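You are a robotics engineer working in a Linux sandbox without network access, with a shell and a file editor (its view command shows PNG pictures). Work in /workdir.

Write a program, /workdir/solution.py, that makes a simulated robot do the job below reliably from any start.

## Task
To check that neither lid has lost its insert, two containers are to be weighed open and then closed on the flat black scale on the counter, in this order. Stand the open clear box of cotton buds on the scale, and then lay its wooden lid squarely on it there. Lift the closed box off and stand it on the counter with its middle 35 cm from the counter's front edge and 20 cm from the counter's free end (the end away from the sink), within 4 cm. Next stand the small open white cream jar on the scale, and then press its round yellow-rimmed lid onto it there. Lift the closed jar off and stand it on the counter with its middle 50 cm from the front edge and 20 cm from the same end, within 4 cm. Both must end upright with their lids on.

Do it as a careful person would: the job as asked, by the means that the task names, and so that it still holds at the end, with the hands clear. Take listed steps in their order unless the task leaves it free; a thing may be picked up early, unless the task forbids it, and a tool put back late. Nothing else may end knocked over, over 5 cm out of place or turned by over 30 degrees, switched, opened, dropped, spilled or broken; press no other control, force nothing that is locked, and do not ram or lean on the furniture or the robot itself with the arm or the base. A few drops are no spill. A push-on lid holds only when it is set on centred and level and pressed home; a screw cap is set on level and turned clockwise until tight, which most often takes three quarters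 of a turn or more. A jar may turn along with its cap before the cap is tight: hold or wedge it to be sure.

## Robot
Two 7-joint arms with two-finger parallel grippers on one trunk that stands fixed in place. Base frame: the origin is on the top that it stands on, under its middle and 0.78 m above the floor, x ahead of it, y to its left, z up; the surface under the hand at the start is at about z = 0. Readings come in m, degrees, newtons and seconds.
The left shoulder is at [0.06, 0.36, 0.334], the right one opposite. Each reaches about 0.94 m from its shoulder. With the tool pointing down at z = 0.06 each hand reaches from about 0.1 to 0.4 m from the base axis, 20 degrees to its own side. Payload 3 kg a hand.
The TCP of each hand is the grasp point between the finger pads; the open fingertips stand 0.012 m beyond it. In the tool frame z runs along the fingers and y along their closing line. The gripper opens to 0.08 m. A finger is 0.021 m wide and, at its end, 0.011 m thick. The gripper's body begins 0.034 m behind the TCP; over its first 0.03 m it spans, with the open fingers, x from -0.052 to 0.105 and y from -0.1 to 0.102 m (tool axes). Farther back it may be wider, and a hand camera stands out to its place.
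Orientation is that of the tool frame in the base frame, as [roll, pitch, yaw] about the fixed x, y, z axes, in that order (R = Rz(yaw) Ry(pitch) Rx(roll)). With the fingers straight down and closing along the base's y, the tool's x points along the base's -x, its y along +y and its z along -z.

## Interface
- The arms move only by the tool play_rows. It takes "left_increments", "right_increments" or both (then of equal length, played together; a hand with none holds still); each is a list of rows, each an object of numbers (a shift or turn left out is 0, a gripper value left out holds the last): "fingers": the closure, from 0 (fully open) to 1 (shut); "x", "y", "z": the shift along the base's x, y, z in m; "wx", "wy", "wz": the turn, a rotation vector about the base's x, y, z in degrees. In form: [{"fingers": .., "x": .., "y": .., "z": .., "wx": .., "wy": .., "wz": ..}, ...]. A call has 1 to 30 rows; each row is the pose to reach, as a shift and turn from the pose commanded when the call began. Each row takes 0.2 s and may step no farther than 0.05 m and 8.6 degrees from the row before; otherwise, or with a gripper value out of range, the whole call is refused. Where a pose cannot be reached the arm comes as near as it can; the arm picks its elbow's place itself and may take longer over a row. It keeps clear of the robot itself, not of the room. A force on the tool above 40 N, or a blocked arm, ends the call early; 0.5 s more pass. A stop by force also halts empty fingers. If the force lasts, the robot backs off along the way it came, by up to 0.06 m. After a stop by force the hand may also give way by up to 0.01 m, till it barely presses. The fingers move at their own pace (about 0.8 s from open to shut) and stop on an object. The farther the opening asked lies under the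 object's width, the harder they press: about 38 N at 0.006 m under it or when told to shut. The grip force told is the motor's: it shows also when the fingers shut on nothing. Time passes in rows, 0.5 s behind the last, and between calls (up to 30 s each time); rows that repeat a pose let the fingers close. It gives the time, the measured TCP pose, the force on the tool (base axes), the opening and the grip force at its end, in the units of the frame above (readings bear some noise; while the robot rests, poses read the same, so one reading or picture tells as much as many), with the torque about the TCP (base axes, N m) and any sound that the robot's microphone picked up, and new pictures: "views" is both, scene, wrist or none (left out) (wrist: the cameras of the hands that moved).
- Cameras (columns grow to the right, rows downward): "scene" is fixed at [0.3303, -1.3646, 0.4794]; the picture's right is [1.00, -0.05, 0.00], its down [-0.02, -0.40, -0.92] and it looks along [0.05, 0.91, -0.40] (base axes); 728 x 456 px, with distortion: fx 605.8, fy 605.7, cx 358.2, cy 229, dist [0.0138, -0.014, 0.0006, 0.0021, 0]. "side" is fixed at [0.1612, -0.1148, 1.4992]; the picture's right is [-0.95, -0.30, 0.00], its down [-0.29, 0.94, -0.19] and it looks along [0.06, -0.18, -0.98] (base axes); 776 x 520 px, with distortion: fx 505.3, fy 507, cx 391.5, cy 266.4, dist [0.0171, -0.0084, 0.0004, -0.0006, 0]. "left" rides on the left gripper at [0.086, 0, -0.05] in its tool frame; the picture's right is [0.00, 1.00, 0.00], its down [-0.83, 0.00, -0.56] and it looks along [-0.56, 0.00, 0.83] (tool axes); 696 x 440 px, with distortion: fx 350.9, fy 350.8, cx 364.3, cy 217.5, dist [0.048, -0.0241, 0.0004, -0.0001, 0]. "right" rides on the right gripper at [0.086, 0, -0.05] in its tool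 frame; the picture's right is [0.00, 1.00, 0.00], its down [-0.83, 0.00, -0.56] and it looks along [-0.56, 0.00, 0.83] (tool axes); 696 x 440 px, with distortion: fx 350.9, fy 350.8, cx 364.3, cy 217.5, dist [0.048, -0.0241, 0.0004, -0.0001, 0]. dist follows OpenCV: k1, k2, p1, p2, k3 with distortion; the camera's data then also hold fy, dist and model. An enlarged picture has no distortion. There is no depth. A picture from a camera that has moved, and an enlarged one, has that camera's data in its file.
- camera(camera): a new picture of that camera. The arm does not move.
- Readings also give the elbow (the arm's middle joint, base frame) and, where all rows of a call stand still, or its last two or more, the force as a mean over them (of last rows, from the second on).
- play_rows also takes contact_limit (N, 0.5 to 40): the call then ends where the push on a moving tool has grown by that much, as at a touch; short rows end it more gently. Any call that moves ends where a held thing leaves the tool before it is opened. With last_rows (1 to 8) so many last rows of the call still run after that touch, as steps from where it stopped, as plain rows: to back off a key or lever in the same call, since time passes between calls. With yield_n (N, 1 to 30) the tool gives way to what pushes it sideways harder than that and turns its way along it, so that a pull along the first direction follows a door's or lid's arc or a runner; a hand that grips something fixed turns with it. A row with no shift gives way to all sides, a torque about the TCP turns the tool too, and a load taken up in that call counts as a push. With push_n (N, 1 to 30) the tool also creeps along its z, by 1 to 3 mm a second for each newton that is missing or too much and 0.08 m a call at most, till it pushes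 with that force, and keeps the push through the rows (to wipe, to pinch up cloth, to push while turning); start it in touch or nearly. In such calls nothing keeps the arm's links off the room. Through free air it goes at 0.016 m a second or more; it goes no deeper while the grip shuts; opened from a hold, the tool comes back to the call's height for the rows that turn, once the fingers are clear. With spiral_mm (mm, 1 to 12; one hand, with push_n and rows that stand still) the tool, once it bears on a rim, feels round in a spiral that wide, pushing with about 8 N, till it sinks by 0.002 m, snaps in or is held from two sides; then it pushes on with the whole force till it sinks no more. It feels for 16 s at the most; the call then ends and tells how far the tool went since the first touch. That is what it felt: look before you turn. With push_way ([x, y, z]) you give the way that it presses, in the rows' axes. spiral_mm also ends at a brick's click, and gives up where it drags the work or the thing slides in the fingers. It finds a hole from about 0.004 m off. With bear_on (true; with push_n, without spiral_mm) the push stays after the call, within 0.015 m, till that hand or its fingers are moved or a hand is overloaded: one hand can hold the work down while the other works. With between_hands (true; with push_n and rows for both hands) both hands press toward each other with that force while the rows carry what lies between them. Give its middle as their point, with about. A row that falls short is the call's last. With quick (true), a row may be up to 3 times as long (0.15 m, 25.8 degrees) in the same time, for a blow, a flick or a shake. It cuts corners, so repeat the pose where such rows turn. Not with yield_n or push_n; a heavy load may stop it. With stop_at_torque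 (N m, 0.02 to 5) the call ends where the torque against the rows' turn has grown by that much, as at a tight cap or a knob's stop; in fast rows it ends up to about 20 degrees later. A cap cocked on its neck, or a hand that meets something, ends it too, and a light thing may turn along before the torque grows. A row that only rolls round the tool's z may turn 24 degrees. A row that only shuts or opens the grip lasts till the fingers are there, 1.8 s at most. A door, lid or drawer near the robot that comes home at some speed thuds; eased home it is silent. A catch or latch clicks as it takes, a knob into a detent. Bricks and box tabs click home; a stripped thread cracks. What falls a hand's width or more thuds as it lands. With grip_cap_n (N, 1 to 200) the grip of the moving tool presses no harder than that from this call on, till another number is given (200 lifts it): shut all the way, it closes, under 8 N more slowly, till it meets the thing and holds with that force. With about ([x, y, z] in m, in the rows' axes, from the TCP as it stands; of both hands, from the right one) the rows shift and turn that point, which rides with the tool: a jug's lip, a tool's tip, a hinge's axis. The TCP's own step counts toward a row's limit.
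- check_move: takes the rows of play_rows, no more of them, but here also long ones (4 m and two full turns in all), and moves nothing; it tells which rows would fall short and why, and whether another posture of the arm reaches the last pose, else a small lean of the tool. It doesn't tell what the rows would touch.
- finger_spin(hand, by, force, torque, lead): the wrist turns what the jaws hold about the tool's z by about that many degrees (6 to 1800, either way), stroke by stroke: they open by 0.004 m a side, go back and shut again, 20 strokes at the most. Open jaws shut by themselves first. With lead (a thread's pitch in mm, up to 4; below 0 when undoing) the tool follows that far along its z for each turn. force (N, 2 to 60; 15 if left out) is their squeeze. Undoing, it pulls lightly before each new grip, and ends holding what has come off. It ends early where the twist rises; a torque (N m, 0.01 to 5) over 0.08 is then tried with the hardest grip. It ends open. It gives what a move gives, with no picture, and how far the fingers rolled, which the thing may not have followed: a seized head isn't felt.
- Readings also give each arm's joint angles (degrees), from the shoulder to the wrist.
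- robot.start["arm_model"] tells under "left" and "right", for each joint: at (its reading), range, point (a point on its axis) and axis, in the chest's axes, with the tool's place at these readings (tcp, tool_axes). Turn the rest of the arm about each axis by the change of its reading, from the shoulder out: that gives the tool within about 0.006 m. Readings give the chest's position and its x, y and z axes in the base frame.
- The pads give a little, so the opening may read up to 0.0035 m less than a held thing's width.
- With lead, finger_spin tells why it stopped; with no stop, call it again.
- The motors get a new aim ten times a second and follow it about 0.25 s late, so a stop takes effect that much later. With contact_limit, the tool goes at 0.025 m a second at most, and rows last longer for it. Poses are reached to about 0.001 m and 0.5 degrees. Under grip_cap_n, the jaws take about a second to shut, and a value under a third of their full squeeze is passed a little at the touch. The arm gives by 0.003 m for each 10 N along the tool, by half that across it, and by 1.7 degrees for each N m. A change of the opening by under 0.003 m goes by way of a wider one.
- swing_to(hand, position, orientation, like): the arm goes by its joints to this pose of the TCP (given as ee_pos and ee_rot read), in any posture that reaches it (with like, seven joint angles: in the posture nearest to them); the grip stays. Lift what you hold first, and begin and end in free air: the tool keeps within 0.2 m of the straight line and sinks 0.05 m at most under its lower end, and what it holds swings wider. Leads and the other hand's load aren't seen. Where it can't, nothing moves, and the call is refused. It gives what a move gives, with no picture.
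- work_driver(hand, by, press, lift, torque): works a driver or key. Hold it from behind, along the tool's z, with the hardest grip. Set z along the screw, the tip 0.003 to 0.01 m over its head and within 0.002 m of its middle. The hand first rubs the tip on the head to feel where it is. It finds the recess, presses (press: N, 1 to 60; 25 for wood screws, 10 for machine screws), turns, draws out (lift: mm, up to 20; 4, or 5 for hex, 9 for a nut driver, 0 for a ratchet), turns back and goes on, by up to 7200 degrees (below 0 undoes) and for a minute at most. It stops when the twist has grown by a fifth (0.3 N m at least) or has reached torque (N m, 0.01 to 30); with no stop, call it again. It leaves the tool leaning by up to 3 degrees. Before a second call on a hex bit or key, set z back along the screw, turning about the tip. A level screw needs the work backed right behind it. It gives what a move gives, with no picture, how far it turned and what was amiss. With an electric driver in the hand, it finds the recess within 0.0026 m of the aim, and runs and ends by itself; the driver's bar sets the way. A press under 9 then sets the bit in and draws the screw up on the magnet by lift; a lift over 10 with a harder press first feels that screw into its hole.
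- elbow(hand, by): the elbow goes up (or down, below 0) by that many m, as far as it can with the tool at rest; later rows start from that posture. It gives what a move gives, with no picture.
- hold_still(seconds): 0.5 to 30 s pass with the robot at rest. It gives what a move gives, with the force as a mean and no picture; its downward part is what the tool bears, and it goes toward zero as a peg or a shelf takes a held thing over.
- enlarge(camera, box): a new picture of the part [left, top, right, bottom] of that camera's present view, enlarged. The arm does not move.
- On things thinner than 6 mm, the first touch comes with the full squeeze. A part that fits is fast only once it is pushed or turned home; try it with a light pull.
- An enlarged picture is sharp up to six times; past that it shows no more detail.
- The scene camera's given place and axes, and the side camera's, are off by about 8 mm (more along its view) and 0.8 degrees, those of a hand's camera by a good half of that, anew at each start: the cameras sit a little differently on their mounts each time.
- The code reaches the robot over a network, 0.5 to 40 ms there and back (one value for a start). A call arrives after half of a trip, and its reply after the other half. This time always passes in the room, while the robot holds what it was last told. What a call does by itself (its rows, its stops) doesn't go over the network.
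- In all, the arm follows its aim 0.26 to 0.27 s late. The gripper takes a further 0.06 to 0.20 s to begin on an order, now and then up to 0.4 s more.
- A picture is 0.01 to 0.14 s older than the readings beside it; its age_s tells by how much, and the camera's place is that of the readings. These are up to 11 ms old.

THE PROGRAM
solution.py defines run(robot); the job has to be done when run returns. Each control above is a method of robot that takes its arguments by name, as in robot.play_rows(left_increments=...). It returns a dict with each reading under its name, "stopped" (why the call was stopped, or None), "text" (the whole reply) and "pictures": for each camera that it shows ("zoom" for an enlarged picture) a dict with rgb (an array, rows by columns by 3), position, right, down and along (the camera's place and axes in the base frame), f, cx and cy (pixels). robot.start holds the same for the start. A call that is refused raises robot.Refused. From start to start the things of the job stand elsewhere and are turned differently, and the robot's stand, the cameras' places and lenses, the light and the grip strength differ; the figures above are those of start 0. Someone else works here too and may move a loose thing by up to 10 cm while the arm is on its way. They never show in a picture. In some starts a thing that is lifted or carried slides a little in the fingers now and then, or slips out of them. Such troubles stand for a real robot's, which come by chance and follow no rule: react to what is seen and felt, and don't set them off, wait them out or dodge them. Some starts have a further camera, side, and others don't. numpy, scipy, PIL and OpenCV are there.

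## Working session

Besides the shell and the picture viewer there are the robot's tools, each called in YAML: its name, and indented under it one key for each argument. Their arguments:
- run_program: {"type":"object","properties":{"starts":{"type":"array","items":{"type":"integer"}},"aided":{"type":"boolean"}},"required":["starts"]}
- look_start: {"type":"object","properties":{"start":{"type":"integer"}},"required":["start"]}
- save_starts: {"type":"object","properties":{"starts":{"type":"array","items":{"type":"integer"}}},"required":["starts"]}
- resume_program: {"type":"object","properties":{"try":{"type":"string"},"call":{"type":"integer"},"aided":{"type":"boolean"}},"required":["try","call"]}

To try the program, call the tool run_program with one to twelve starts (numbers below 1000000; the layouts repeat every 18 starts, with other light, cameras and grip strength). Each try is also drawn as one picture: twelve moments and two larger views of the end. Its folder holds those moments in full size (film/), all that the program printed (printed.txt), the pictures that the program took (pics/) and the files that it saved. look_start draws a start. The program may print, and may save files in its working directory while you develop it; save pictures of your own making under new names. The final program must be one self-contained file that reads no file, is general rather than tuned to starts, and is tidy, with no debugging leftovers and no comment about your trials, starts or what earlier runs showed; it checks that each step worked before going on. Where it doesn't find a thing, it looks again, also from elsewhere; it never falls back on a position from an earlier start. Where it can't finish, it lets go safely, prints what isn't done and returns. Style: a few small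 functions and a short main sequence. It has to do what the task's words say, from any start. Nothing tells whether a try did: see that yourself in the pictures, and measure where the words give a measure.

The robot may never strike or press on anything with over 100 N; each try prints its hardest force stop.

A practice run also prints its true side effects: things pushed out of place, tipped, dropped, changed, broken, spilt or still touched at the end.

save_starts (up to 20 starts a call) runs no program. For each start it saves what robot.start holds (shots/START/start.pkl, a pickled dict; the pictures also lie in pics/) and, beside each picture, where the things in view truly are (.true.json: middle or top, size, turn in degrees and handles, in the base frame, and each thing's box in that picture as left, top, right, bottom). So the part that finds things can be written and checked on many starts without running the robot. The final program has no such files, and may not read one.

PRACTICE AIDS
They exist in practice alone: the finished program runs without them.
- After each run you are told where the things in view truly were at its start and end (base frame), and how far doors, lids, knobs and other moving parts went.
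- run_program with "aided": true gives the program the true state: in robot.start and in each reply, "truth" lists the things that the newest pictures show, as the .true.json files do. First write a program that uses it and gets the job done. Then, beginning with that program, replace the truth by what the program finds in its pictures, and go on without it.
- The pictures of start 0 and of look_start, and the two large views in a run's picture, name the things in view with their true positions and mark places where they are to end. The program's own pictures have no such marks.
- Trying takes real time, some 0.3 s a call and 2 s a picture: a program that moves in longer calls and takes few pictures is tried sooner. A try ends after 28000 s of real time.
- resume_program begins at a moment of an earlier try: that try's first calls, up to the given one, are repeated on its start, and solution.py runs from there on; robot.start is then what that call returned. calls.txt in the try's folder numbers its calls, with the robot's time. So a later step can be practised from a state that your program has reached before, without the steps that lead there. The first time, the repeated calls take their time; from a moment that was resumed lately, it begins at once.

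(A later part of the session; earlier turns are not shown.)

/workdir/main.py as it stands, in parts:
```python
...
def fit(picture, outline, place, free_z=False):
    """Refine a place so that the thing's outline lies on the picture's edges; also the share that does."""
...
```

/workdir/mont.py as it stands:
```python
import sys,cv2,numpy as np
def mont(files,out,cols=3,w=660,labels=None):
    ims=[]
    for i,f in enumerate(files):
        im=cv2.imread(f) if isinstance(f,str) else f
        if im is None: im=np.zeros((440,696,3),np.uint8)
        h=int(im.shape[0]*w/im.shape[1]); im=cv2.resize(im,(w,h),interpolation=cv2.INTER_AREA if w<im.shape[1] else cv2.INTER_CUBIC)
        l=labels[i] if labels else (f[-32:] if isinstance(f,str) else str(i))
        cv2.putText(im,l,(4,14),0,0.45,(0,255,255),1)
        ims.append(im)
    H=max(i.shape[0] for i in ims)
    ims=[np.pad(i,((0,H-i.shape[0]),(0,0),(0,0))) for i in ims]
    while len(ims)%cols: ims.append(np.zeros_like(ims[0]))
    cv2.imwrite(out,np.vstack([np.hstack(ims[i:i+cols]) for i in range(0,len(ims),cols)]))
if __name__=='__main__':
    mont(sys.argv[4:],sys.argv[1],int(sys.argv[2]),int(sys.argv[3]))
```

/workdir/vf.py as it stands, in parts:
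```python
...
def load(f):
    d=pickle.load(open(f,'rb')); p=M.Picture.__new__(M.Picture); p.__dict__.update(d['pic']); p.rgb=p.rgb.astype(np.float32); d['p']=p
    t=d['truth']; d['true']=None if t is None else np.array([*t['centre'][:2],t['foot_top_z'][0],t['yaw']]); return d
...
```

```bash
cd /workdir; cat shim.py; cat variant.py; cat sl.sh; cat vf.py; cat st.py; ls tries 2>/dev/null | tail -20
```

```text
# ================= development shim
import pickle as _pk, time as _time, traceback as _tb
np.set_printoptions(precision=4, suppress=True, linewidth=200)
_N = {'cotton bud box': 'box', 'cotton bud box lid': 'wooden lid', 'body butter jar': 'jar', 'bathroom scale': 'scale'}
_S = dict(truth={}, n=0, calls=0, checks=0, t=0, log=None, k=0)
def _log(*a):
    print(f"[{_S['calls']}|{_S['t']:.0f}s]", *a, file=_S['log'], flush=True)
class _Robot:
    def __init__(s, r): s._r = r; s.start = r.start; s.Refused = r.Refused
    def __getattr__(s, n):
        f = getattr(s._r, n)
        def call(**k):
            r = f(**k); _S['calls'] += 1; _S['t'] = r.get('t', _S['t'])
            if n == 'check_move':
                _S['checks'] += 1
                if 'short' in r['text']: print('      check:', r['text'][:230].replace('\n', ' '), file=_S['log'])
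            else:
                extra = [l for l in r['text'].split('\n') if l and not l.startswith(('left_', 'right_', 't:', 'chest', 'left joints', 'right joints', 'stops so far')) and 'png' not in l]
                if r.get('stopped') or extra or 'contact_limit' in k or 'push_n' in k:
                    h = 'left' if 'left_increments' in k or k.get('hand') == 'left' else 'right'
                    _log('  ', n, h, r[h + '_ee_pos'], 'F', r[h + '_contact_force'], 'gap', r[h + '_finger_gap'], (r.get('stopped') or '')[:70], [e[:120] for e in extra if not (r.get('stopped') and r['stopped'][:20] in e)])
            if r.get('truth') is not None and r.get('pictures'):
                _S['fresh'] = set()
                for t in r['truth']:
                    m = 'yellow lid' if t['name'] == 'lid' and t['size'][0] > 0.05 else _N.get(t['name'])
                    if m: _S['truth'][m] = t; _S['fresh'].add(m)
            return r
        return call
_fit = fit
def fit(picture, outline, place, free_z=False):
    out = _fit(picture, outline, place, free_z)
    name = {'buds': 'box', 'cream': 'jar'}.get(outline, outline); t = _S['truth'].get(name) if name in _S.get('fresh', ()) else None
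    e = ''
    if t:
        true = np.array([*t['centre'][:2], t['foot_top_z'][0], t['yaw']]); d = out[0] - true
        e = f"err {(d[:3]*1e3).round(1)} yaw {(d[3]+90)%180-90:.1f} tilt {t['tilt']}"
    _S['n'] += 1
    p = Picture.__new__(Picture); p.__dict__.update(picture.__dict__); p.rgb = p.rgb.astype(np.float16)
    _pk.dump(dict(pic=p.__dict__, outline=outline, guess=place, out=out, truth=t, free=free_z), open(f"fit{_S['n']:02d}.pkl", 'wb'))
    _log('  fit', _S['n'], outline, out[0], f'share {out[1]:.2f}', e)
    return out
_detect = detect
def detect(name, pictures, area, heights):
    score, place = max((match(name, pictures, area, z) for z in heights), key=lambda item: item[0])
    if len(pictures) == 1 or score < KINDS[name].least + 0.15: _log('  detect', name, len(pictures), f'{score:.2f}', place)
    return place if score > KINDS[name].least else None
def _wrap(cls, name, after=None):
    f = getattr(cls, name)
    def g(self, *a, **k):
        if after is None: _log(name, getattr(a[0], 'container', a[0]) if a else '')
        r = f(self, *a, **k)
        if after: after(self, a, r)
        return r
    setattr(cls, name, g)
for _n in ('stand_on_scale', 'put_lid_on', 'move', 'drag'): _wrap(Job, _n)
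_wrap(Job, 'plan', lambda s, a, p: _log('  plan', _S['checks'], p and f'{p.arm.name} {p.grip.ahead} {p.grasp} via {(p.way[-2] - p.way[-1])[:2]} lift {p.carry[0][2] - p.grasp[2]:.3f} {(p.carry[1] - p.carry[0])[:2]} end {p.carry[-1]}'))
def _sv(s, a, r):
    _log('survey', np.round(s.corner, 3), 'wall', round(s.cells[(s.heights == 1).all(1).argmax(), 0, 0], 3), {k[:3]: v if v is None else v.round(3).tolist() for k, v in s.places.items()}, [None if x.shift is None else (x.shift * 1e3).round(1).tolist() for x in s.arms])
    _S['k'] += 1; np.save(f"heights{_S['k']}.npy", s.heights.astype(np.float16)); _pk.dump(dict(places=s.places, corner=s.corner, y0=s.cells[0, 0, 1]), open(f"survey{_S['k']}.pkl", 'wb'))
_wrap(Job, 'survey', _sv)
_wrap(Arm, 'settle', lambda s, a, r: _log('  settle', ((s.pose - a[0])[:3] * 1e3).round(1), s.pose))
_wrap(Arm, 'grip', lambda s, a, r: _log('  grip', s.name, a[0], s.gap, s.reply[s.name + '_finger_force'], s.pose))
_init = Trouble.__init__
def _tr(s, m):
    _log('TROUBLE', m); _init(s, m); _S['tr'] = _S.get('tr', 0) + 1
    if _S['tr'] > _MAXT: raise RuntimeError('too many troubles')
_MAXT = 3
Trouble.__init__ = _tr
_run = run
def run(robot):
    _S['log'] = open('log.txt', 'w')
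    try: _run(_Robot(robot))
    except Exception: _log('CRASH', _tb.format_exc()); print('CRASH', _tb.format_exc()[-100:])
    _log('end')

_run2 = run
def run(robot):
    box = [t for t in robot.start['truth'] if t['name'] in ('cotton bud box', 'bathroom scale pan', 'body butter jar', 'cotton bud box lid')]
    at = {t['name']: np.array(t['centre'][:2]) for t in box if 'centre' in t}
    is_ = lambda xy: 'body butter jar' in at and np.linalg.norm(at['body butter jar'] - xy) < 0.004
    if is_((0.138, -0.136)):
        GRIPS['box'] = GRIPS['box'][1:]; PRESSES[:] = [PRESSES[1]._replace(leans=(30,))]; GRIPS['jar'] = GRIPS['jar'][1:]; print('A')
    if is_((0.173, 0.153)):
        GRIPS['box'] = GRIPS['box'][3:]; PRESSES[:] = [PRESSES[1]._replace(leans=(45,))]; GRIPS['jar'] = [GRIPS['jar'][1]._replace(leans=(-60, -50))]; print('B')
    if is_((0.198, 0.163)):
        print('C'); seat, seen = Job.seat, set()
        def bad(self, arm, pair, seated):
            if pair.lid in seen: return seat(self, arm, pair, seated)
            seen.add(pair.lid); above = ahead(seated, 0.006) + 0.012 * UP
            arm.go(above); arm.settle(above); arm.touch(above - 0.02 * UP, 3)
        Job.seat = bad
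    _run2(robot)
#!/bin/bash
# sl.sh run start [from-line]
grep -v 'check:' runs/$1_start$2/log.txt | grep -v '^ \|^Runtime\|^$' | sed -e "s/'stops so far[^']*'//; s/stopped in row \([0-9]*\) ([a-z]* hand): the force on the tool changed.*\[/T\1 [/; s/array(//g; s/  */ /g; s/play_rows/pr/; s/\[\]//" | grep -v 'grip [a-z]* 0 ' | cut -c1-${W:-200}
import sys,pickle,cv2,numpy as np,importlib,warnings
warnings.simplefilter('ignore')
import main as M
from mont import mont
np.set_printoptions(precision=4,suppress=True,linewidth=200)
def load(f):
    d=pickle.load(open(f,'rb')); p=M.Picture.__new__(M.Picture); p.__dict__.update(d['pic']); p.rgb=p.rgb.astype(np.float32); d['p']=p
    t=d['truth']; d['true']=None if t is None else np.array([*t['centre'][:2],t['foot_top_z'][0],t['yaw']]); return d
def img(d,gain=170,gamma=1): return ((d['p'].rgb.clip(0,None)**gamma*gain).clip(0,255)[...,::-1]).astype(np.uint8).copy()
def draw(im,p,rings,place,col):
    P=M.Rotation.from_euler('z',place[3],True).apply(M.outline_points(rings))+place[:3]
    h=cv2.convexHull((p.project(P)*16).astype(np.int32)); cv2.polylines(im,[h],True,col,1,cv2.LINE_AA,4)
if __name__=='__main__':
    ims=[]
    for a in sys.argv[2:]:
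        r,s,n=a.split(':'); d=load(f'runs/{r}_start{s}/fit{int(n):02d}.pkl'); ims.append(img(d,190,float(sys.argv[1])))
    mont(ims,'v/m.png',3 if len(ims)>4 else 2,660 if len(ims)>4 else 900,sys.argv[2:])
import sys,re,glob
import numpy as np
# seat attempts, plans and fit errors
E={}
for f in sorted(glob.glob(f'runs/{sys.argv[1]}_start*/log.txt')):
    L=open(f).read().split('\n'); out=[]; cur=None
    for l in L:
        m=re.match(r'\[\d+\|\d+s\] (put_lid_on|move|drag) (.*)',l)
        if m: cur=[m[1][0].upper()+m[2][0],0]; out.append(cur)
        elif 'TROUBLE' in l: out.append(['!',0])
        elif ' settle ' in l and cur: cur[1]+=1
        m=re.search(r'fit \d+ ([a-z ]+) \[.*share (\S+) err \[(.*?)\] yaw (\S+) tilt (\d+)',l)
        if m: E.setdefault(m[1],[]).append([*map(float,m[3].split()),float(m[4]),float(m[2]),float(m[5])])
    print(f.split('/')[1],' '.join(a+(str(n-2) if a[0]=='P' and n>2 else '' if n or a[0] in 'D!' else '-') for a,n in out), 'snaps',sum('snap' in l for l in L),'checks',sum('check:' in l for l in L))
for k,v in E.items():
    v=np.array(v); d=np.hypot(v[:,0],v[:,1]); print(k,len(v),'xy med/max',np.median(d).round(1),d.max().round(1),'z',v[:,2].min(),v[:,2].max(),'yaw',abs(v[:,3]).max() if k in('box','wooden lid') else '','share min',v[:,4].min(),'tilt',v[:,5].max())
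```

```bash
cd /workdir; W=230 ./sl.sh 014 40 | grep -v settle | head -120
```

```text
[30|54s] survey [-0.06 -0.5 ] wall 0.71 {'sca': [0.276, -0.04, 0.0, 0.0], 'woo': [0.6, -0.004, 0.0, -6.0], 'box': [0.413, 0.173, 0.0, 78.0], 'yel': [0.512, -0.11, 0.0, 0.0], 'jar': [0.202, 0.162, 0.0, 0.0]} [[0.5, -1.8, -3.1], [-5
[30|54s] stand_on_scale box
[30|54s] move box
[32|54s] plan 2 left 0 [ 0.4125 0.1735 0.022 -102. 0. ] via [0. 0.] lift 0.042 [0. 0.] end [ 0.276 -0.04 0.046 -180. 0. ]
[33|83s] detect box 1 1.09 [ 0.4095 0.175 0. 78. ]
[33|83s] fit 1 box [ 0.4096 0.1748 0. 80.3 ] share 0.70 err [ 0.6 -0.2 0. ] yaw 0.3 tilt 0
[39|93s] pr left [0.4086, 0.1743, 0.0215] F [-0.4, -0.2, -0.3] gap 0.0799 
[44|97s] grip left 1 0.0695 35.4 [ 0.4094 0.1757 0.0225 -99.8 -0.1 ]
[46|104s] pr left [0.2761, -0.0407, 0.0466] F [0.3, -0.4, 0.7] gap 0.0695 T12 
[47|105s] pr left [0.2762, -0.0408, 0.0465] F [-0.3, 0.4, 1.6] gap 0.0695 T3 
[49|108s] detect box 1 1.01 [ 0.276 -0.04 0.024 0. ]
[49|108s] fit 2 box [ 0.2756 -0.0403 0.024 -0.2 ] share 0.68 err [-0.4 0.7 0. ] yaw -0.2 tilt 0
[53|118s] put_lid_on box
[55|118s] plan 5 left 0 [ 0.6 -0.004 0.016 -6. 0. ] via [0. 0.] lift 0.060 [0. 0.] end [ 0.2756 -0.0403 0.0857 -0.2 0. ]
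[56|124s] detect box 1 1.27 [ 0.2771 -0.0403 0.024 0. ]
[56|124s] fit 3 box [ 0.278 -0.0393 0.024 -1.3 ] share 0.64 err [2. 1.7 0. ] yaw -1.3 tilt 0
[57|130s] detect wooden lid 1 0.93 [ 0.598 -0.002 0. 0. ]
[57|130s] fit 4 wooden lid [ 0.5998 -0.0022 -0.0005 -2.2 ] share 1.00 err [ 1.8 0.8 -0.5] yaw -0.2 tilt 0
[57|130s] fit 5 wooden lid [ 0.5996 -0.0022 0. -2.2 ] share 1.00 err [1.6 0.8 0. ] yaw -0.2 tilt 0
[63|140s] pr left [0.5994, -0.0027, 0.0167] F [-0.5, -0.2, 0.1] gap 0.0801 
[68|145s] grip left 1 0.0711 36.3 [ 0.6004 -0.0021 0.0164 -2.201 -0.2 ]
[69|147s] pr left [0.5346, -0.0294, 0.08] F [-0.8, -1.1, -0.5] gap 0.0001 stopped in row 8 (left hand): the held thing left the tool; the comman 
[69|147s] TROUBLE the left hand lost what it held
[96|198s] survey [-0.057 -0.501] wall 0.71 {'sca': [0.279, -0.04, 0.0, 0.0], 'woo': [0.599, -0.006, 0.0, -6.0], 'box': [0.281, -0.039, 0.024, 0.0], 'yel': [0.513, -0.11, 0.0, 0.0], 'jar': [0.203, 0.162, 0.0, 0.0]} [[0.5, -1.8, -3.
[96|198s] put_lid_on box
[98|198s] plan 8 left 0 [ 0.599 -0.006 0.016 -6. 0. ] via [0. 0.] lift 0.060 [0. 0.] end [ 0.2805 -0.039 0.0857 0. 0. ]
[99|229s] detect box 1 1.29 [ 0.2775 -0.039 0.024 0. ]
[99|229s] fit 6 box [ 0.2772 -0.0395 0.024 -0.2 ] share 0.75 err [1.2 1.5 0. ] yaw -0.2 tilt 0
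[100|235s] detect wooden lid 1 0.96 [ 0.597 -0.004 0. -6. ]
[100|235s] fit 7 wooden lid [ 0.5986 -0.0036 -0.0003 -6.6 ] share 1.00 err [ 1.6 0.4 -0.3] yaw 0.4 tilt 0
[100|235s] fit 8 wooden lid [ 0.5985 -0.0036 0. -6.6 ] share 1.00 err [1.5 0.4 0. ] yaw 0.4 tilt 0
[105|244s] pr left [0.599, -0.0033, 0.0151] F [-0.9, -1.0, 0.9] gap 0.0798 
[110|248s] grip left 1 0.0708 35.6 [ 0.5983 -0.0037 0.017 -6.6 -0. ]
[111|252s] fit 9 wooden lid [ 0.2791 -0.0387 0.0837 -0.7 ] share 0.72 err [1.1 1.3 0.7] yaw -0.7 tilt 1
[111|252s] fit 10 wooden lid [ 0.279 -0.0387 0.0839 -0.7 ] share 0.72 err [1. 1.3 0.9] yaw -0.7 tilt 1
[117|259s] pr left [0.2826, -0.0403, 0.081] F [0.3, -0.4, -0.1] gap 0.0708 T5 
[118|260s] pr left [0.283, -0.041, 0.0808] F [0.4, 0.5, 0.5] gap 0.0708 T2 
[120|263s] detect wooden lid 1 0.78 [ 0.2832 -0.0407 0.0597 -6. ]
[120|263s] fit 11 wooden lid [ 0.2816 -0.0398 0.0636 -0.4 ] share 0.79 err [0.6 1.2 3.6] yaw -0.4 tilt 3
[123|269s] move wooden lid
[125|269s] plan 11 left 0 [ 0.2816 -0.0398 0.0796 -180.4 0. ] via [0. 0.] lift 0.020 [0. 0.] end [ 0.293 -0.301 0.016 -180. 0. ]
[127|277s] detect wooden lid 1 0.89 [ 0.2816 -0.0398 0.0636 0. ]
[127|277s] fit 12 wooden lid [ 0.2798 -0.0401 0.0615 -0.4 ] share 0.66 err [-1.2 0.9 1.5] yaw -0.4 tilt 3
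[127|277s] fit 13 wooden lid [ 0.2791 -0.0401 0.0597 -0.4 ] share 0.66 err [-1.9 0.9 -0.3] yaw -0.4 tilt 3
[131|287s] move wooden lid
[133|287s] plan 14 right 0.0405 [ 0.3196 -0.0404 0.0425 -0.4 -50. ] via [0. 0.] lift 0.106 [0. 0.] end [ 0.3321 -0.3115 0.0185 -15. -50. ]
[134|292s] detect wooden lid 1 0.80 [ 0.2831 -0.0421 0.0597 0. ]
[134|292s] fit 14 wooden lid [ 0.2812 -0.0412 0.0596 0.2 ] share 0.58 err [ 0.2 -0.2 -0.4] yaw 0.2 tilt 3
[134|292s] fit 15 wooden lid [ 0.2811 -0.0412 0.0597 0.2 ] share 0.54 err [ 0.1 -0.2 -0.3] yaw 0.2 tilt 3
[140|302s] pr right [0.3205, -0.0415, 0.0423] F [0.0, -0.8, 0.2] gap 0.0799 
[145|307s] grip right 1 0.0691 35.9 [ 0.3217 -0.0415 0.0421 0.3 -49.9 ]
[147|319s] pr right [0.3309, -0.3129, 0.0181] F [0.2, -0.2, 0.2] gap 0.0691 T22 
[148|320s] pr right [0.3311, -0.3128, 0.0181] F [0.7, 0.5, 0.9] gap 0.0691 T2 
[150|323s] detect wooden lid 1 0.79 [ 0.293 -0.301 0.0357 -12. ]
[150|323s] fit 16 wooden lid [ 0.2922 -0.301 0.0358 -14.2 ] share 0.57 err [ 0.2 -1. -0.2] yaw 0.8 tilt 3
[150|323s] fit 17 wooden lid [ 0.2923 -0.3009 0.0357 -14.2 ] share 0.57 err [ 0.3 -0.9 -0.3] yaw 0.8 tilt 3
[153|328s] stand_on_scale jar
[153|328s] move jar
[155|328s] plan 17 right 0 [ 0.203 0.162 0.036 90. 0. ] via [0. 0.] lift 0.042 [0. 0.] end [ 0.279 -0.04 0.06 90. 0. ]
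[156|335s] detect jar 1 0.63 [0.197 0.164 0. 0. ]
[156|335s] fit 18 cream [0.1974 0.164 0. 0. ] share 0.99 err [-0.6 1. 0. ] yaw 2.0 tilt 0
[162|344s] pr right [0.1978, 0.1637, 0.0359] F [0.4, 0.2, 0.5] gap 0.0798 
[167|349s] grip right 1 0.063 35.7 [ 0.1972 0.1651 0.0356 90.0007 0.1 ]
[169|355s] pr right [0.2799, -0.0376, 0.0598] F [0.0, 0.3, 0.8] gap 0.063 T12 
[170|356s] pr right [0.2798, -0.0377, 0.06] F [-0.7, -0.3, -1.5] gap 0.063 T2 
[172|359s] detect jar 1 0.54 [ 0.281 -0.038 0.024 0. ]
[172|359s] fit 19 jar [ 0.2799 -0.038 0.024 0. ] share 0.59 err [-0.1 2. 0. ] yaw 2.0 tilt 0
[175|366s] put_lid_on jar
[177|366s] plan 20 left 0 [ 0.513 -0.11 0.0145 -45. 0. ] via [0. 0.] lift 0.090 [0. 0.] end [ 0.2799 -0.038 0.0915 -45. 0. ]
[178|371s] detect jar 1 0.68 [ 0.2819 -0.04 0.024 0. ]
[178|371s] fit 20 jar [ 0.2819 -0.0399 0.024 0. ] share 0.68 err [1.9 0.1 0. ] yaw 2.0 tilt 0
[179|376s] detect yellow lid 1 0.91 [ 0.511 -0.108 0. 0. ]
[179|376s] fit 21 yellow lid [ 0.5113 -0.1096 0.0001 0. ] share 0.96 err [1.3 0.4 0.1] yaw 0.0 tilt 0
[179|376s] fit 22 yellow lid [ 0.5113 -0.1096 0. 0. ] share 0.96 err [1.3 0.4 0. ] yaw 0.0 tilt 0
[185|386s] pr left [0.5112, -0.1095, 0.0146] F [0.0, 0.5, -0.9] gap 0.08 
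[186|387s] grip left 1 0.0709 36.3 [ 0.5112 -0.1094 0.0146 -45.1 -0.1 ]
[187|391s] fit 23 yellow lid [ 0.2801 -0.0362 0.0924 -45.1 ] share 1.00 err [0.1 1.8 0.4] yaw -45.1 tilt 0
[187|391s] fit 24 yellow lid [ 0.2804 -0.0365 0.092 -45.1 ] share 0.99 err [0.4 1.5 0. ] yaw -45.1 tilt 0
[193|397s] pr left [0.2863, -0.0461, 0.0874] F [-0.4, 0.1, 1.1] gap 0.0709 T5 
[194|398s] pr left [0.2863, -0.0461, 0.0873] F [0.5, -0.5, 0.6] gap 0.0709 T2 
[196|401s] detect yellow lid 1 0.86 [ 0.2879 -0.0459 0.067 0. ]
[196|401s] fit 25 yellow lid [ 0.2865 -0.0442 0.0691 0. ] share 0.44 err [-0.5 1.8 7.1] yaw -1.0 tilt 11
[196|401s] fit 26 yellow lid [ 0.2894 -0.0471 0.067 0. ] share 0.26 err [ 2.4 -1.1 5. ] yaw -1.0 tilt 11
[199|407s] move yellow lid
[201|407s] plan 23 right 0 [ 0.2894 -0.0471 0.07 105. 0. ] via [0. 0.] lift 0.020 [0. 0.] end [ 0.443 -0.301 0.046 105. 0. ]
[202|412s] detect yellow lid 1 0.70 [ 0.2854 -0.0431 0.067 0. ]
[202|412s] fit 27 yellow lid [ 0.286 -0.0465 0.0757 0. ] share 0.39 err [-1. -0.5 13.7] yaw -1.0 tilt 11
[205|418s] move yellow lid
[207|418s] plan 26 right 0 [ 0.286 -0.0465 0.0902 150. 0. ] via [0. 0.] lift 0.020 [0. 0.] end [ 0.443 -0.301 0.0145 150. 0. ]
[209|426s] detect yellow lid 1 0.82 [ 0.288 -0.0465 0.0757 0. ]
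[209|426s] fit 28 yellow lid [ 0.287 -0.0463 0.077 0. ] share 0.46 err [ 0. -0.3 15. ] yaw -1.0 tilt 11
[215|436s] pr right [0.2857, -0.0457, 0.0923] F [0.4, -1.2, 0.3] gap 0.0799 
[220|440s] grip right 1 0.0697 35.8 [ 0.2864 -0.0453 0.0912 149.6 -0.2 ]
[222|450s] pr right [0.4434, -0.2997, 0.0259] F [0.0, 0.3, 0.0] gap 0.0697 T15 
[223|451s] pr right [0.4439, -0.2998, 0.0254] F [0.2, -0.2, -0.3] gap 0.0699 T2 
[225|453s] detect yellow lid 1 0.80 [ 0.445 -0.301 0. 0. ]
[225|453s] fit 29 yellow lid [ 0.4436 -0.3 -0.0005 0. ] share 0.71 err [-1.4 1. -0.5] yaw -2.0 tilt 0
[225|453s] fit 30 yellow lid [ 0.4438 -0.3001 0. 0. ] share 0.71 err [-1.2 0.9 0. ] yaw -2.0 tilt 0
[229|462s] TROUBLE the jar or its lid is not found
[251|503s] survey [-0.06 -0.501] wall 0.71 {'sca': [0.276, -0.04, 0.0, 0.0], 'woo': [0.296, -0.3, 0.036, -18.0], 'yel': [0.448, -0.3, 0.0, 0.0], 'jar': [0.284, -0.04, 0.024, 0.0]} [[0.5, -1.8, -3.1], [-5.2, -1.7, -11.4]]
[251|503s] put_lid_on jar
[253|503s] plan 29 right 0 [ 0.448 -0.3 0.0145 150. 0. ] via [0. 0.] lift 0.060 [0. 0.] end [ 0.284 -0.04 0.0915 150. 0. ]
[255|525s] detect jar 1 0.52 [ 0.278 -0.038 0.024 0. ]
[255|525s] fit 31 jar [ 0.279 -0.0385 0.024 0. ] share 0.59 err [-1. 0.5 0. ] yaw 2.0 tilt 0
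[256|530s] detect yellow lid 1 0.83 [ 0.446 -0.302 0. 0. ]
[256|530s] fit 32 yellow lid [ 0.4435 -0.3003 -0.0001 0. ] share 0.68 err [-1.5 0.7 -0.1] yaw -2.0 tilt 0
[256|530s] fit 33 yellow lid [ 0.4436 -0.3003 0. 0. ] share 0.68 err [-1.4 0.7 0. ] yaw -2.0 tilt 0
[262|539s] pr right [0.4434, -0.3006, 0.0136] F [-0.8, -0.3, 0.1] gap 0.0799 
[267|544s] grip right 1 0.0699 35.7 [ 0.4438 -0.3003 0.015 150. -0. ]
[268|548s] pr right [0.2826, -0.0395, 0.1063] F [0.1, 0.4, 0.0] gap 0.0167 stopped in row 17 (right hand): the held thing left the tool; the comm 
[268|548s] TROUBLE the right hand lost what it held
[295|600s] survey [-0.06 -0.501] wall 0.71 {'sca': [0.276, -0.04, 0.0, 0.0], 'woo': [0.296, -0.3, 0.036, -18.0], 'yel': [0.286, -0.042, 0.067, 0.0]} [[0.5, -1.8, -3.1], [-5.2, -1.7, -11.4]]
[295|600s] move yellow lid
[297|600s] plan 32 right 0 [ 0.286 -0.042 0.07 30. 0. ] via [0. 0.] lift 0.020 [0. 0.] end [ 0.44 -0.301 0.046 30. 0. ]
[298|617s] detect yellow lid 1 0.91 [ 0.284 -0.038 0.067 0. ]
[298|617s] fit 34 yellow lid [ 0.2837 -0.0387 0.0694 0. ] share 0.68 err [0.7 1.3 2.4] yaw -4.0 tilt 6
[298|617s] fit 35 yellow lid [ 0.2848 -0.037 0.067 0. ] share 0.61 err [1.8 3. 0. ] yaw -4.0 tilt 6
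[304|626s] pr right [0.2848, -0.037, 0.0706] F [-0.2, -0.2, 0.1] gap 0.0799 
[307|629s] grip right 1 0.0707 36.1 [ 0.2846 -0.0371 0.0695 30.1003 -0.1 ]
[309|638s] pr right [0.4412, -0.3029, 0.0403] F [-0.4, 0.2, 0.2] gap 0.0707 
```

```bash
cd /workdir; W=230 ./sl.sh 014 54 | grep -v settle | head -90; echo; W=230 ./sl.sh 014 38 | grep -v settle | head -30
```

```text
[23|43s] survey [-0.069 -1.056] wall 0.705 {'sca': [0.271, -0.592, 0.0, 0.0], 'woo': [0.621, -0.612, 0.0, -60.0], 'box': [0.471, -0.379, 0.0, 6.0], 'yel': [0.507, -0.664, 0.0, 0.0], 'jar': [0.141, -0.14, 0.0, 0.0]} [None, [-0.4, 3
[23|43s] stand_on_scale box
[23|43s] move box
[25|43s] plan 2 right 0.044j [ 0.4272 -0.3841 0.03 96. 15. ] via [0. 0.] lift 0.042 [0. 0.] end [ 0.2285 -0.5806 0.054 75. 15. ]
[26|67s] detect box 1 1.14 [ 0.4725 -0.375 0. 6. ]
[26|67s] fit 1 box [ 0.471 -0.3763 0. 5.8 ] share 0.68 err [-1. -0.3 0. ] yaw -0.2 tilt 0
[29|74s] pr right [0.4273, -0.3798, 0.0308] F [0.7, -0.2, 0.1] gap 0.0801 
[34|79s] grip right 1 0.0022 43.3 [ 0.4271 -0.3806 0.0299 96.0264 15.3 ]
[36|85s] pr right [0.228, -0.5806, 0.0603] F [0.1, 0.2, 0.3] gap 0.002 T8 
[37|86s] pr right [0.2282, -0.5806, 0.0603] F [0.6, 1.1, 0.9] gap 0.002 T2 
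[39|89s] detect box 1 1.10 [ 0.271 -0.5905 0.024 -18. ]
[39|89s] fit 2 box [ 0.2695 -0.5924 0.024 -15.2 ] share 0.74 err [-0.5 -0.4 0. ] yaw -0.2 tilt 0
[42|97s] put_lid_on box
[42|97s] plan 3 None
[42|97s] drag wooden lid
[44|102s] detect wooden lid 1 0.91 [ 0.623 -0.606 0. -60. ]
[44|102s] fit 3 wooden lid [ 0.6261 -0.6105 -0.0006 -57.6 ] share 0.98 err [ 1.1 -2.5 -0.6] yaw -0.6 tilt 0
[44|102s] fit 4 wooden lid [ 0.6254 -0.6099 0. -57.6 ] share 0.79 err [ 0.4 -1.9 0. ] yaw -0.6 tilt 0
[45|105s] grip right 1 0.0 32.2 [ 0.5836 -0.5747 0.0926 -45.1991 29.7002]
[47|108s] pr right [0.6054, -0.5903, 0.0266] F [0.4, 0.8, -0.6] gap 0.0 T7 
[48|109s] pr right [0.6054, -0.5903, 0.0266] F [-0.5, -0.1, 0.6] gap 0.0 T2 
[49|112s] pr right [0.5453, -0.5401, 0.0266] F [2.3, -1.2, 5.2] gap 0.0 
[52|116s] detect wooden lid 1 0.92 [ 0.5637 -0.5566 0. -60. ]
[52|116s] fit 5 wooden lid [ 0.5673 -0.5615 -0.0002 -57.6 ] share 0.97 err [ 0.3 -2.5 -0.2] yaw -0.6 tilt 0
[52|116s] fit 6 wooden lid [ 0.5672 -0.5611 0. -57.6 ] share 0.93 err [ 0.2 -2.1 0. ] yaw -0.6 tilt 0
[55|123s] put_lid_on box
[57|123s] plan 7 right 0 [ 0.5672 -0.5611 0.016 -57.6 0. ] via [0. 0.] lift 0.060 [0. 0.] end [ 0.2695 -0.5924 0.0857 -15.2 0. ]
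[58|127s] detect box 1 1.19 [ 0.2695 -0.5939 0.024 -18. ]
[58|127s] fit 7 box [ 0.2711 -0.5918 0.024 -15.9 ] share 0.63 err [1.1 0.2 0. ] yaw -0.9 tilt 0
[59|133s] detect wooden lid 1 0.94 [ 0.5672 -0.5591 0. -60. ]
[59|133s] fit 8 wooden lid [ 0.567 -0.5603 -0.0003 -57.4 ] share 1.00 err [ 0. -1.3 -0.3] yaw -0.4 tilt 0
[59|133s] fit 9 wooden lid [ 0.567 -0.5602 0. -57.6 ] share 1.00 err [ 0. -1.2 0. ] yaw -0.6 tilt 0
[63|141s] pr right [0.5681, -0.5596, 0.0165] F [0.3, -0.1, -0.3] gap 0.0797 
[67|145s] grip right 1 0.0711 42.6 [ 0.5672 -0.5605 0.0161 -57.6998 -0.1 ]
[68|149s] fit 10 wooden lid [ 0.2695 -0.5919 0.0855 -14.9 ] share 0.88 err [ 1.5 -0.9 -0.5] yaw -0.9 tilt 0
[68|149s] fit 11 wooden lid [ 0.2694 -0.5919 0.0856 -14.9 ] share 0.84 err [ 1.4 -0.9 -0.4] yaw -0.9 tilt 0
[74|156s] pr right [0.2703, -0.5913, 0.0766] F [1.6, 1.4, -0.4] gap 0.0711 T6 
[75|157s] pr right [0.2701, -0.5914, 0.0766] F [-0.7, 0.6, 0.2] gap 0.0711 T2 
[77|159s] detect wooden lid 1 0.91 [ 0.2691 -0.5918 0.0597 -18. ]
[77|159s] fit 12 wooden lid [ 0.2691 -0.592 0.0606 -15.6 ] share 1.00 err [ 0.1 -1. 0.6] yaw -0.6 tilt 0
[77|159s] fit 13 wooden lid [ 0.2693 -0.5921 0.0597 -15.6 ] share 0.95 err [ 0.3 -1.1 -0.3] yaw -0.6 tilt 0
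[80|166s] move wooden lid
[82|166s] plan 10 right 0.0405 [ 0.3083 -0.603 0.0425 -15.6 -50. ] via [0. 0.] lift 0.020 [0. 0.] end [ 0.3201 -0.8665 0.0185 -15. -50. ]
[83|170s] detect wooden lid 1 0.41 [ 0.2713 -0.5921 0.0597 -18. ]
[83|170s] fit 14 wooden lid [ 0.2701 -0.5919 0.06 -15.2 ] share 1.00 err [ 1.1 -0.9 0. ] yaw -0.2 tilt 0
[83|170s] fit 15 wooden lid [ 0.2699 -0.5918 0.0597 -15.3 ] share 1.00 err [ 0.9 -0.8 -0.3] yaw -0.3 tilt 0
[87|179s] pr right [0.3099, -0.6047, 0.0422] F [0.6, -0.2, -0.9] gap 0.0799 
[91|183s] grip right 1 0.0692 43.0 [ 0.3092 -0.6027 0.0422 -15.4766 -50. ]
[93|191s] pr right [0.321, -0.8662, 0.0183] F [-0.2, -0.3, 0.9] gap 0.0692 T20 
[94|192s] pr right [0.3212, -0.8662, 0.0182] F [0.3, 0.0, 0.3] gap 0.0692 T2 
[96|195s] detect wooden lid 1 0.41 [ 0.283 -0.856 0.0357 -18. ]
[96|195s] fit 16 wooden lid [ 0.2817 -0.8556 0.0355 -15. ] share 1.00 err [ 0.7 -0.6 -0.5] yaw 0.0 tilt 0
[96|195s] fit 17 wooden lid [ 0.2818 -0.8556 0.0357 -15. ] share 1.00 err [ 0.8 -0.6 -0.3] yaw 0.0 tilt 0
[99|203s] stand_on_scale jar
[99|203s] move jar
[101|203s] plan 13 right 0 [ 0.141 -0.14 0.043 15. -40. ] via [0. 0.] lift 0.042 [0. 0.] end [ 0.271 -0.592 0.067 15. -40. ]
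[102|209s] detect jar 1 0.67 [ 0.137 -0.136 0. 0. ]
[102|209s] fit 18 cream [ 0.1391 -0.1363 0. 0. ] share 1.00 err [ 1.1 -0.3 0. ] yaw 85.0 tilt 0
[105|216s] pr right [0.1382, -0.1367, 0.044] F [-0.5, -0.3, 0.1] gap 0.0799 
[107|218s] grip right 1 0.0619 42.4 [ 0.139 -0.1364 0.043 14.9817 -39.5015]
[109|226s] pr right [0.2715, -0.5918, 0.0699] F [-0.9, 0.3, 0.3] gap 0.0618 T10 
[110|227s] pr right [0.2711, -0.5909, 0.0699] F [0.0, 0.6, 1.2] gap 0.0618 T2 
[112|230s] detect jar 1 0.65 [ 0.273 -0.59 0.024 0. ]
[112|230s] fit 19 jar [ 0.2706 -0.5914 0.024 0. ] share 1.00 err [ 0.6 -0.4 0. ] yaw 86.0 tilt 0
[115|236s] put_lid_on jar
[117|236s] plan 16 right 0 [ 0.507 -0.664 0.0145 -30. 0. ] via [0. 0.] lift 0.090 [0. 0.] end [ 0.2706 -0.5914 0.0915 -30. 0. ]
[118|240s] detect jar 1 0.62 [ 0.2586 -0.5854 0.024 0. ]
[118|240s] fit 20 jar [ 0.2682 -0.5875 0.024 0. ] share 0.19 err [-1.8 3.5 0. ] yaw 86.0 tilt 0
[118|240s] TROUBLE the jar is not seen clearly
[136|273s] survey [-0.071 -1.056] wall 0.705 {'sca': [0.269, -0.592, 0.0, 0.0], 'woo': [0.279, -0.858, 0.036, -18.0], 'yel': [0.507, -0.664, 0.0, 0.0], 'jar': [0.271, -0.594, 0.024, 0.0]} [None, [-0.4, 3.8, -2.1]]
[136|273s] put_lid_on jar
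[138|273s] plan 19 right 0 [ 0.507 -0.664 0.0145 -30. 0. ] via [0. 0.] lift 0.090 [0. 0.] end [ 0.271 -0.594 0.0915 -30. 0. ]
[139|288s] detect jar 1 0.62 [ 0.265 -0.592 0.024 0. ]
[139|288s] fit 21 jar [ 0.2711 -0.592 0.024 0. ] share 0.81 err [ 1.1 -1. 0. ] yaw 86.0 tilt 0
[140|293s] detect yellow lid 1 0.89 [ 0.509 -0.66 0. 0. ]
[140|293s] fit 22 yellow lid [ 0.5104 -0.6608 -0.0002 0. ] share 1.00 err [ 0.4 -0.8 -0.2] yaw 0.0 tilt 0
[140|293s] fit 23 yellow lid [ 0.5103 -0.6607 0. 0. ] share 1.00 err [ 0.3 -0.7 0. ] yaw 0.0 tilt 0
[146|302s] pr right [0.51, -0.6608, 0.0146] F [0.4, 0.0, -0.4] gap 0.08 
[147|304s] grip right 1 0.0704 43.0 [ 0.51 -0.6608 0.0146 -30.0998 -0.1 ]
[148|308s] fit 24 yellow lid [ 0.2723 -0.5952 0.0909 -30.0998] share 0.97 err [ 0.3 -0.2 -0.1] yaw -30.1 tilt 0
[148|308s] fit 25 yellow lid [ 0.2721 -0.5952 0.091 -30.0998] share 1.00 err [ 0.1 -0.2 0. ] yaw -30.1 tilt 0
[154|315s] pr right [0.2717, -0.591, 0.0848] F [0.8, 0.5, 0.0] gap 0.0704 T7 
[155|316s] pr right [0.2714, -0.5916, 0.0821] F [-0.4, -0.5, -0.7] gap 0.0704 T5 ['heard: snap']
[156|317s] pr right [0.2709, -0.5917, 0.082] F [-0.2, -1.0, 0.4] gap 0.0704 T4 
[158|320s] detect yellow lid 1 0.92 [ 0.2691 -0.592 0.067 0. ]
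[158|320s] fit 26 yellow lid [ 0.2705 -0.592 0.0685 0. ] share 1.00 err [ 0.5 -1. 0.5] yaw -1.0 tilt 0
[158|320s] fit 27 yellow lid [ 0.2711 -0.5924 0.067 0. ] share 1.00 err [ 1.1 -1.4 -1. ] yaw -1.0 tilt 0
[161|326s] move yellow lid
[163|326s] plan 22 right 0 [ 0.2711 -0.5924 0.07 0. 0. ] via [0. 0.] lift 0.020 [0. 0.] end [ 0.429 -0.856 0.046 0. 0. ]
[164|331s] detect yellow lid 1 0.93 [ 0.2691 -0.5924 0.067 0. ]

[30|55s] detect yellow lid 20 0.42 [ 0.507 -0.16 0.012 0. ]
[30|55s] survey [-0.065 -0.551] wall 0.705 {'sca': [0.275, -0.092, 0.0, 0.0], 'woo': [0.641, -0.014, 0.0, 78.0], 'box': [0.475, 0.115, 0.0, 0.0], 'yel': [0.509, -0.16, 0.0, 0.0], 'jar': [0.175, 0.156, 0.0, 0.0]} [[-2.5, 2.7, -8.7]
[30|55s] stand_on_scale box
[30|55s] move box
[32|55s] plan 2 left 0.034j [ 0.475 0.081 0.03 -180. 0. ] via [0. 0.] lift 0.042 [0. 0.] end [ 0.275 -0.126 0.054 -180. 0. ]
[34|85s] detect box 1 1.05 [0.475 0.1105 0. 0. ]
[34|85s] fit 1 box [0.4752 0.1103 0. 0.3 ] share 0.84 err [0.2 0.3 0. ] yaw 0.3 tilt 0
[40|95s] pr left [0.4756, 0.0766, 0.0311] F [0.1, -0.1, -0.4] gap 0.08 
[45|100s] grip left 1 0.0022 24.8 [ 0.4752 0.0759 0.0289 -179.6995 0.1 ]
[47|107s] pr left [0.2758, -0.1271, 0.0528] F [-0.6, -0.1, 1.3] gap 0.0022 T12 
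[48|108s] pr left [0.2748, -0.1266, 0.0528] F [0.3, -0.6, 0.8] gap 0.0022 T3 
[49|109s] pr left [0.2747, -0.1263, 0.0528] F [1.2, -0.4, 0.1] gap 0.0022 T3 
[51|112s] detect box 1 1.26 [ 0.275 -0.0935 0.024 6. ]
[51|112s] fit 2 box [ 0.2749 -0.0924 0.024 0. ] share 0.64 err [-0.1 0.6 0. ] yaw 0.0 tilt 0
[55|123s] put_lid_on box
[55|123s] plan 3 None
[55|123s] drag wooden lid
[55|123s] TROUBLE no hand can take the wooden lid
[77|164s] detect yellow lid 20 0.43 [ 0.506 -0.16 0.012 0. ]
[77|164s] survey [-0.064 -0.553] wall 0.705 {'sca': [0.272, -0.092, 0.0, 0.0], 'woo': [0.64, -0.014, 0.0, 78.0], 'box': [0.275, -0.091, 0.024, 0.0], 'yel': [0.51, -0.16, 0.0, 0.0], 'jar': [0.174, 0.154, 0.0, 0.0]} [[-2.5, 2.7, -8.
[77|164s] put_lid_on box
[77|164s] plan 3 None
[77|164s] drag wooden lid
[77|164s] TROUBLE no hand can take the wooden lid
[97|229s] detect yellow lid 18 0.39 [ 0.506 -0.162 0.012 0. ]
[97|229s] survey [-0.064 -0.553] wall 0.705 {'sca': [0.272, -0.092, 0.0, 0.0], 'woo': [0.642, -0.014, 0.0, 78.0], 'box': [0.275, -0.088, 0.024, 0.0], 'yel': [0.51, -0.16, 0.0, 0.0], 'jar': [0.174, 0.156, 0.0, 0.0]} [[-2.5, 2.7, -8
[97|229s] put_lid_on box
[97|229s] plan 3 None
[97|229s] drag wooden lid
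[97|229s] TROUBLE no hand can take the wooden lid
```

```bash
cd /workdir; ls runs; python vf.py 0.8 014:54:14 014:54:20 014:40:14 014:40:20 014:40:34 014:40:12
```

```text
002_start13
003_start4
004_start13
005_start5
006_start5
007_start5
008_start18
008_start19
008_start20
008_start21
008_start24
008_start25
008_start26
008_start27
008_start31
008_start32
008_start34
008_start35
009_start23
009_start36
009_start37
010_start23
010_start36
010_start37
010_start39
011_start36
012_start23
012_start36
012_start37
012_start39
012_start44
012_start50
013_start38
013_start40
013_start49
013_start54
014_start38
014_start40
014_start49
014_start54
```

View /workdir/v/m.png

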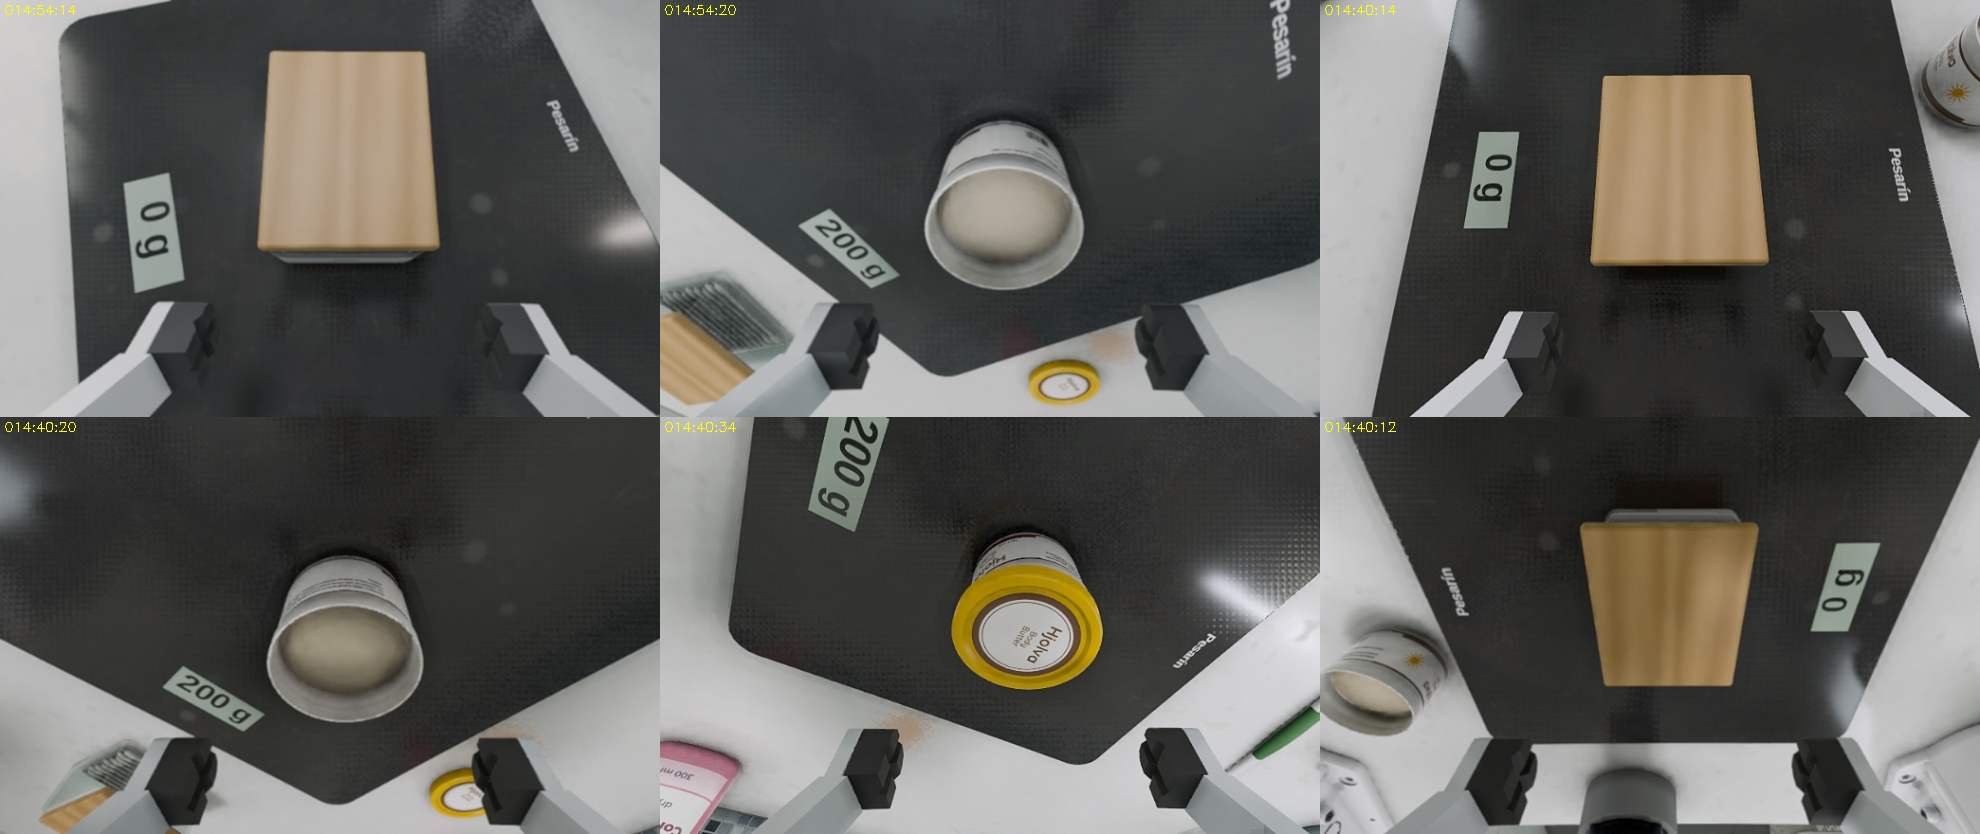

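```bash
cd /workdir; cat > t13.py <<'E'
import glob,sys,numpy as np
import main as M
from vf import load
from scipy.optimize import minimize
rows={}
for f in sorted(glob.glob('runs/01[0-4]_start*/fit*.pkl')):
    d=load(f)
    if d['true'] is None: continue
    if 'lid' in d['outline'] and d['free'] and abs(d['p'].place[2]-d['true'][2])>0.085:
        pl,sh=M.fit(d['p'],d['outline'],d['guess'],True); pl,sh=M.fit(d['p'],d['outline'],pl,True)
        z=d['true'][2]; lev='counter' if z<0.003 else 'scale' if abs(z-0.024)<0.002 else 'on' 
        rows.setdefault((d['outline'],lev,d['truth']['tilt']>1),[]).append((round(sh,2),round((pl[2]-z)*1e3,1),round(z,3)))
for k,v in rows.items(): print(k,len(v),'shares',sorted(x[0] for x in v)[:14],'dz',min(x[1] for x in v),max(x[1] for x in v), sorted(set(x[2] for x in v)))
E
time python t13.py; cat t10.py
```

```text
('wooden lid', 'counter', False) 27 shares [np.float64(0.96), np.float64(0.96), np.float64(0.97), np.float64(0.98), np.float64(0.99), np.float64(0.99), np.float64(1.0), np.float64(1.0), np.float64(1.0), np.float64(1.0), np.float64(1.0), np.float64(1.0), np.float64(1.0), np.float64(1.0)] dz -1.4 0.4 [np.float64(0.0)]
('wooden lid', 'on', False) 33 shares [np.float64(1.0), np.float64(1.0), np.float64(1.0), np.float64(1.0), np.float64(1.0), np.float64(1.0), np.float64(1.0), np.float64(1.0), np.float64(1.0), np.float64(1.0), np.float64(1.0), np.float64(1.0), np.float64(1.0), np.float64(1.0)] dz -1.3 1.0 [np.float64(0.036), np.float64(0.06), np.float64(0.064)]
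('yellow lid', 'counter', False) 13 shares [np.float64(0.68), np.float64(0.71), np.float64(0.92), np.float64(0.92), np.float64(0.93), np.float64(0.95), np.float64(0.96), np.float64(0.96), np.float64(0.97), np.float64(0.99), np.float64(1.0), np.float64(1.0), np.float64(1.0)] dz -1.2 0.7 [np.float64(0.0)]
('yellow lid', 'on', False) 24 shares [np.float64(0.99), np.float64(1.0), np.float64(1.0), np.float64(1.0), np.float64(1.0), np.float64(1.0), np.float64(1.0), np.float64(1.0), np.float64(1.0), np.float64(1.0), np.float64(1.0), np.float64(1.0), np.float64(1.0), np.float64(1.0)] dz -0.9 0.8 [np.float64(0.044), np.float64(0.068)]
('wooden lid', 'on', True) 4 shares [np.float64(0.42), np.float64(0.57), np.float64(0.69), np.float64(0.78)] dz -0.5 3.5 [np.float64(0.036), np.float64(0.06)]
('yellow lid', 'on', True) 4 shares [np.float64(0.36), np.float64(0.4), np.float64(0.46), np.float64(0.69)] dz 2.2 14.9 [np.float64(0.062), np.float64(0.067)]
from vf import *
import glob
R=M.Ring
D=[load(f) for f in sorted(glob.glob('runs/*/fit*.pkl')) if pickle.load(open(f,'rb'))['outline']=='yellow lid' and pickle.load(open(f,'rb'))['free']]
print(len(D), D[0]['truth'])
for r in (0.0345,0.035,0.0353):
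  for z0,z1,d in ((0,0.008,0.002),(0.001,0.0085,0.0015),(0,0.009,0.001)):
    M.OUTLINES['yellow lid']=[R(r,None,z0),R(r,None,z1),R(r-d,None,0.01)]
    out=[]
    for x in D:
        p,s=M.fit(x['p'],'yellow lid',x['guess'],True); e=(p-x['true'])[:3]*1e3
        h=-x['p'].axes[1][:2]; h=-h/np.linalg.norm(h)
        out.append(f"{e[:2]@h:5.1f} {e[2]:5.1f} {s:.2f} |")
    print(r,z0,z1,*out)
real	0m33.902s
user	0m56.311s
sys	0m5.101s
```

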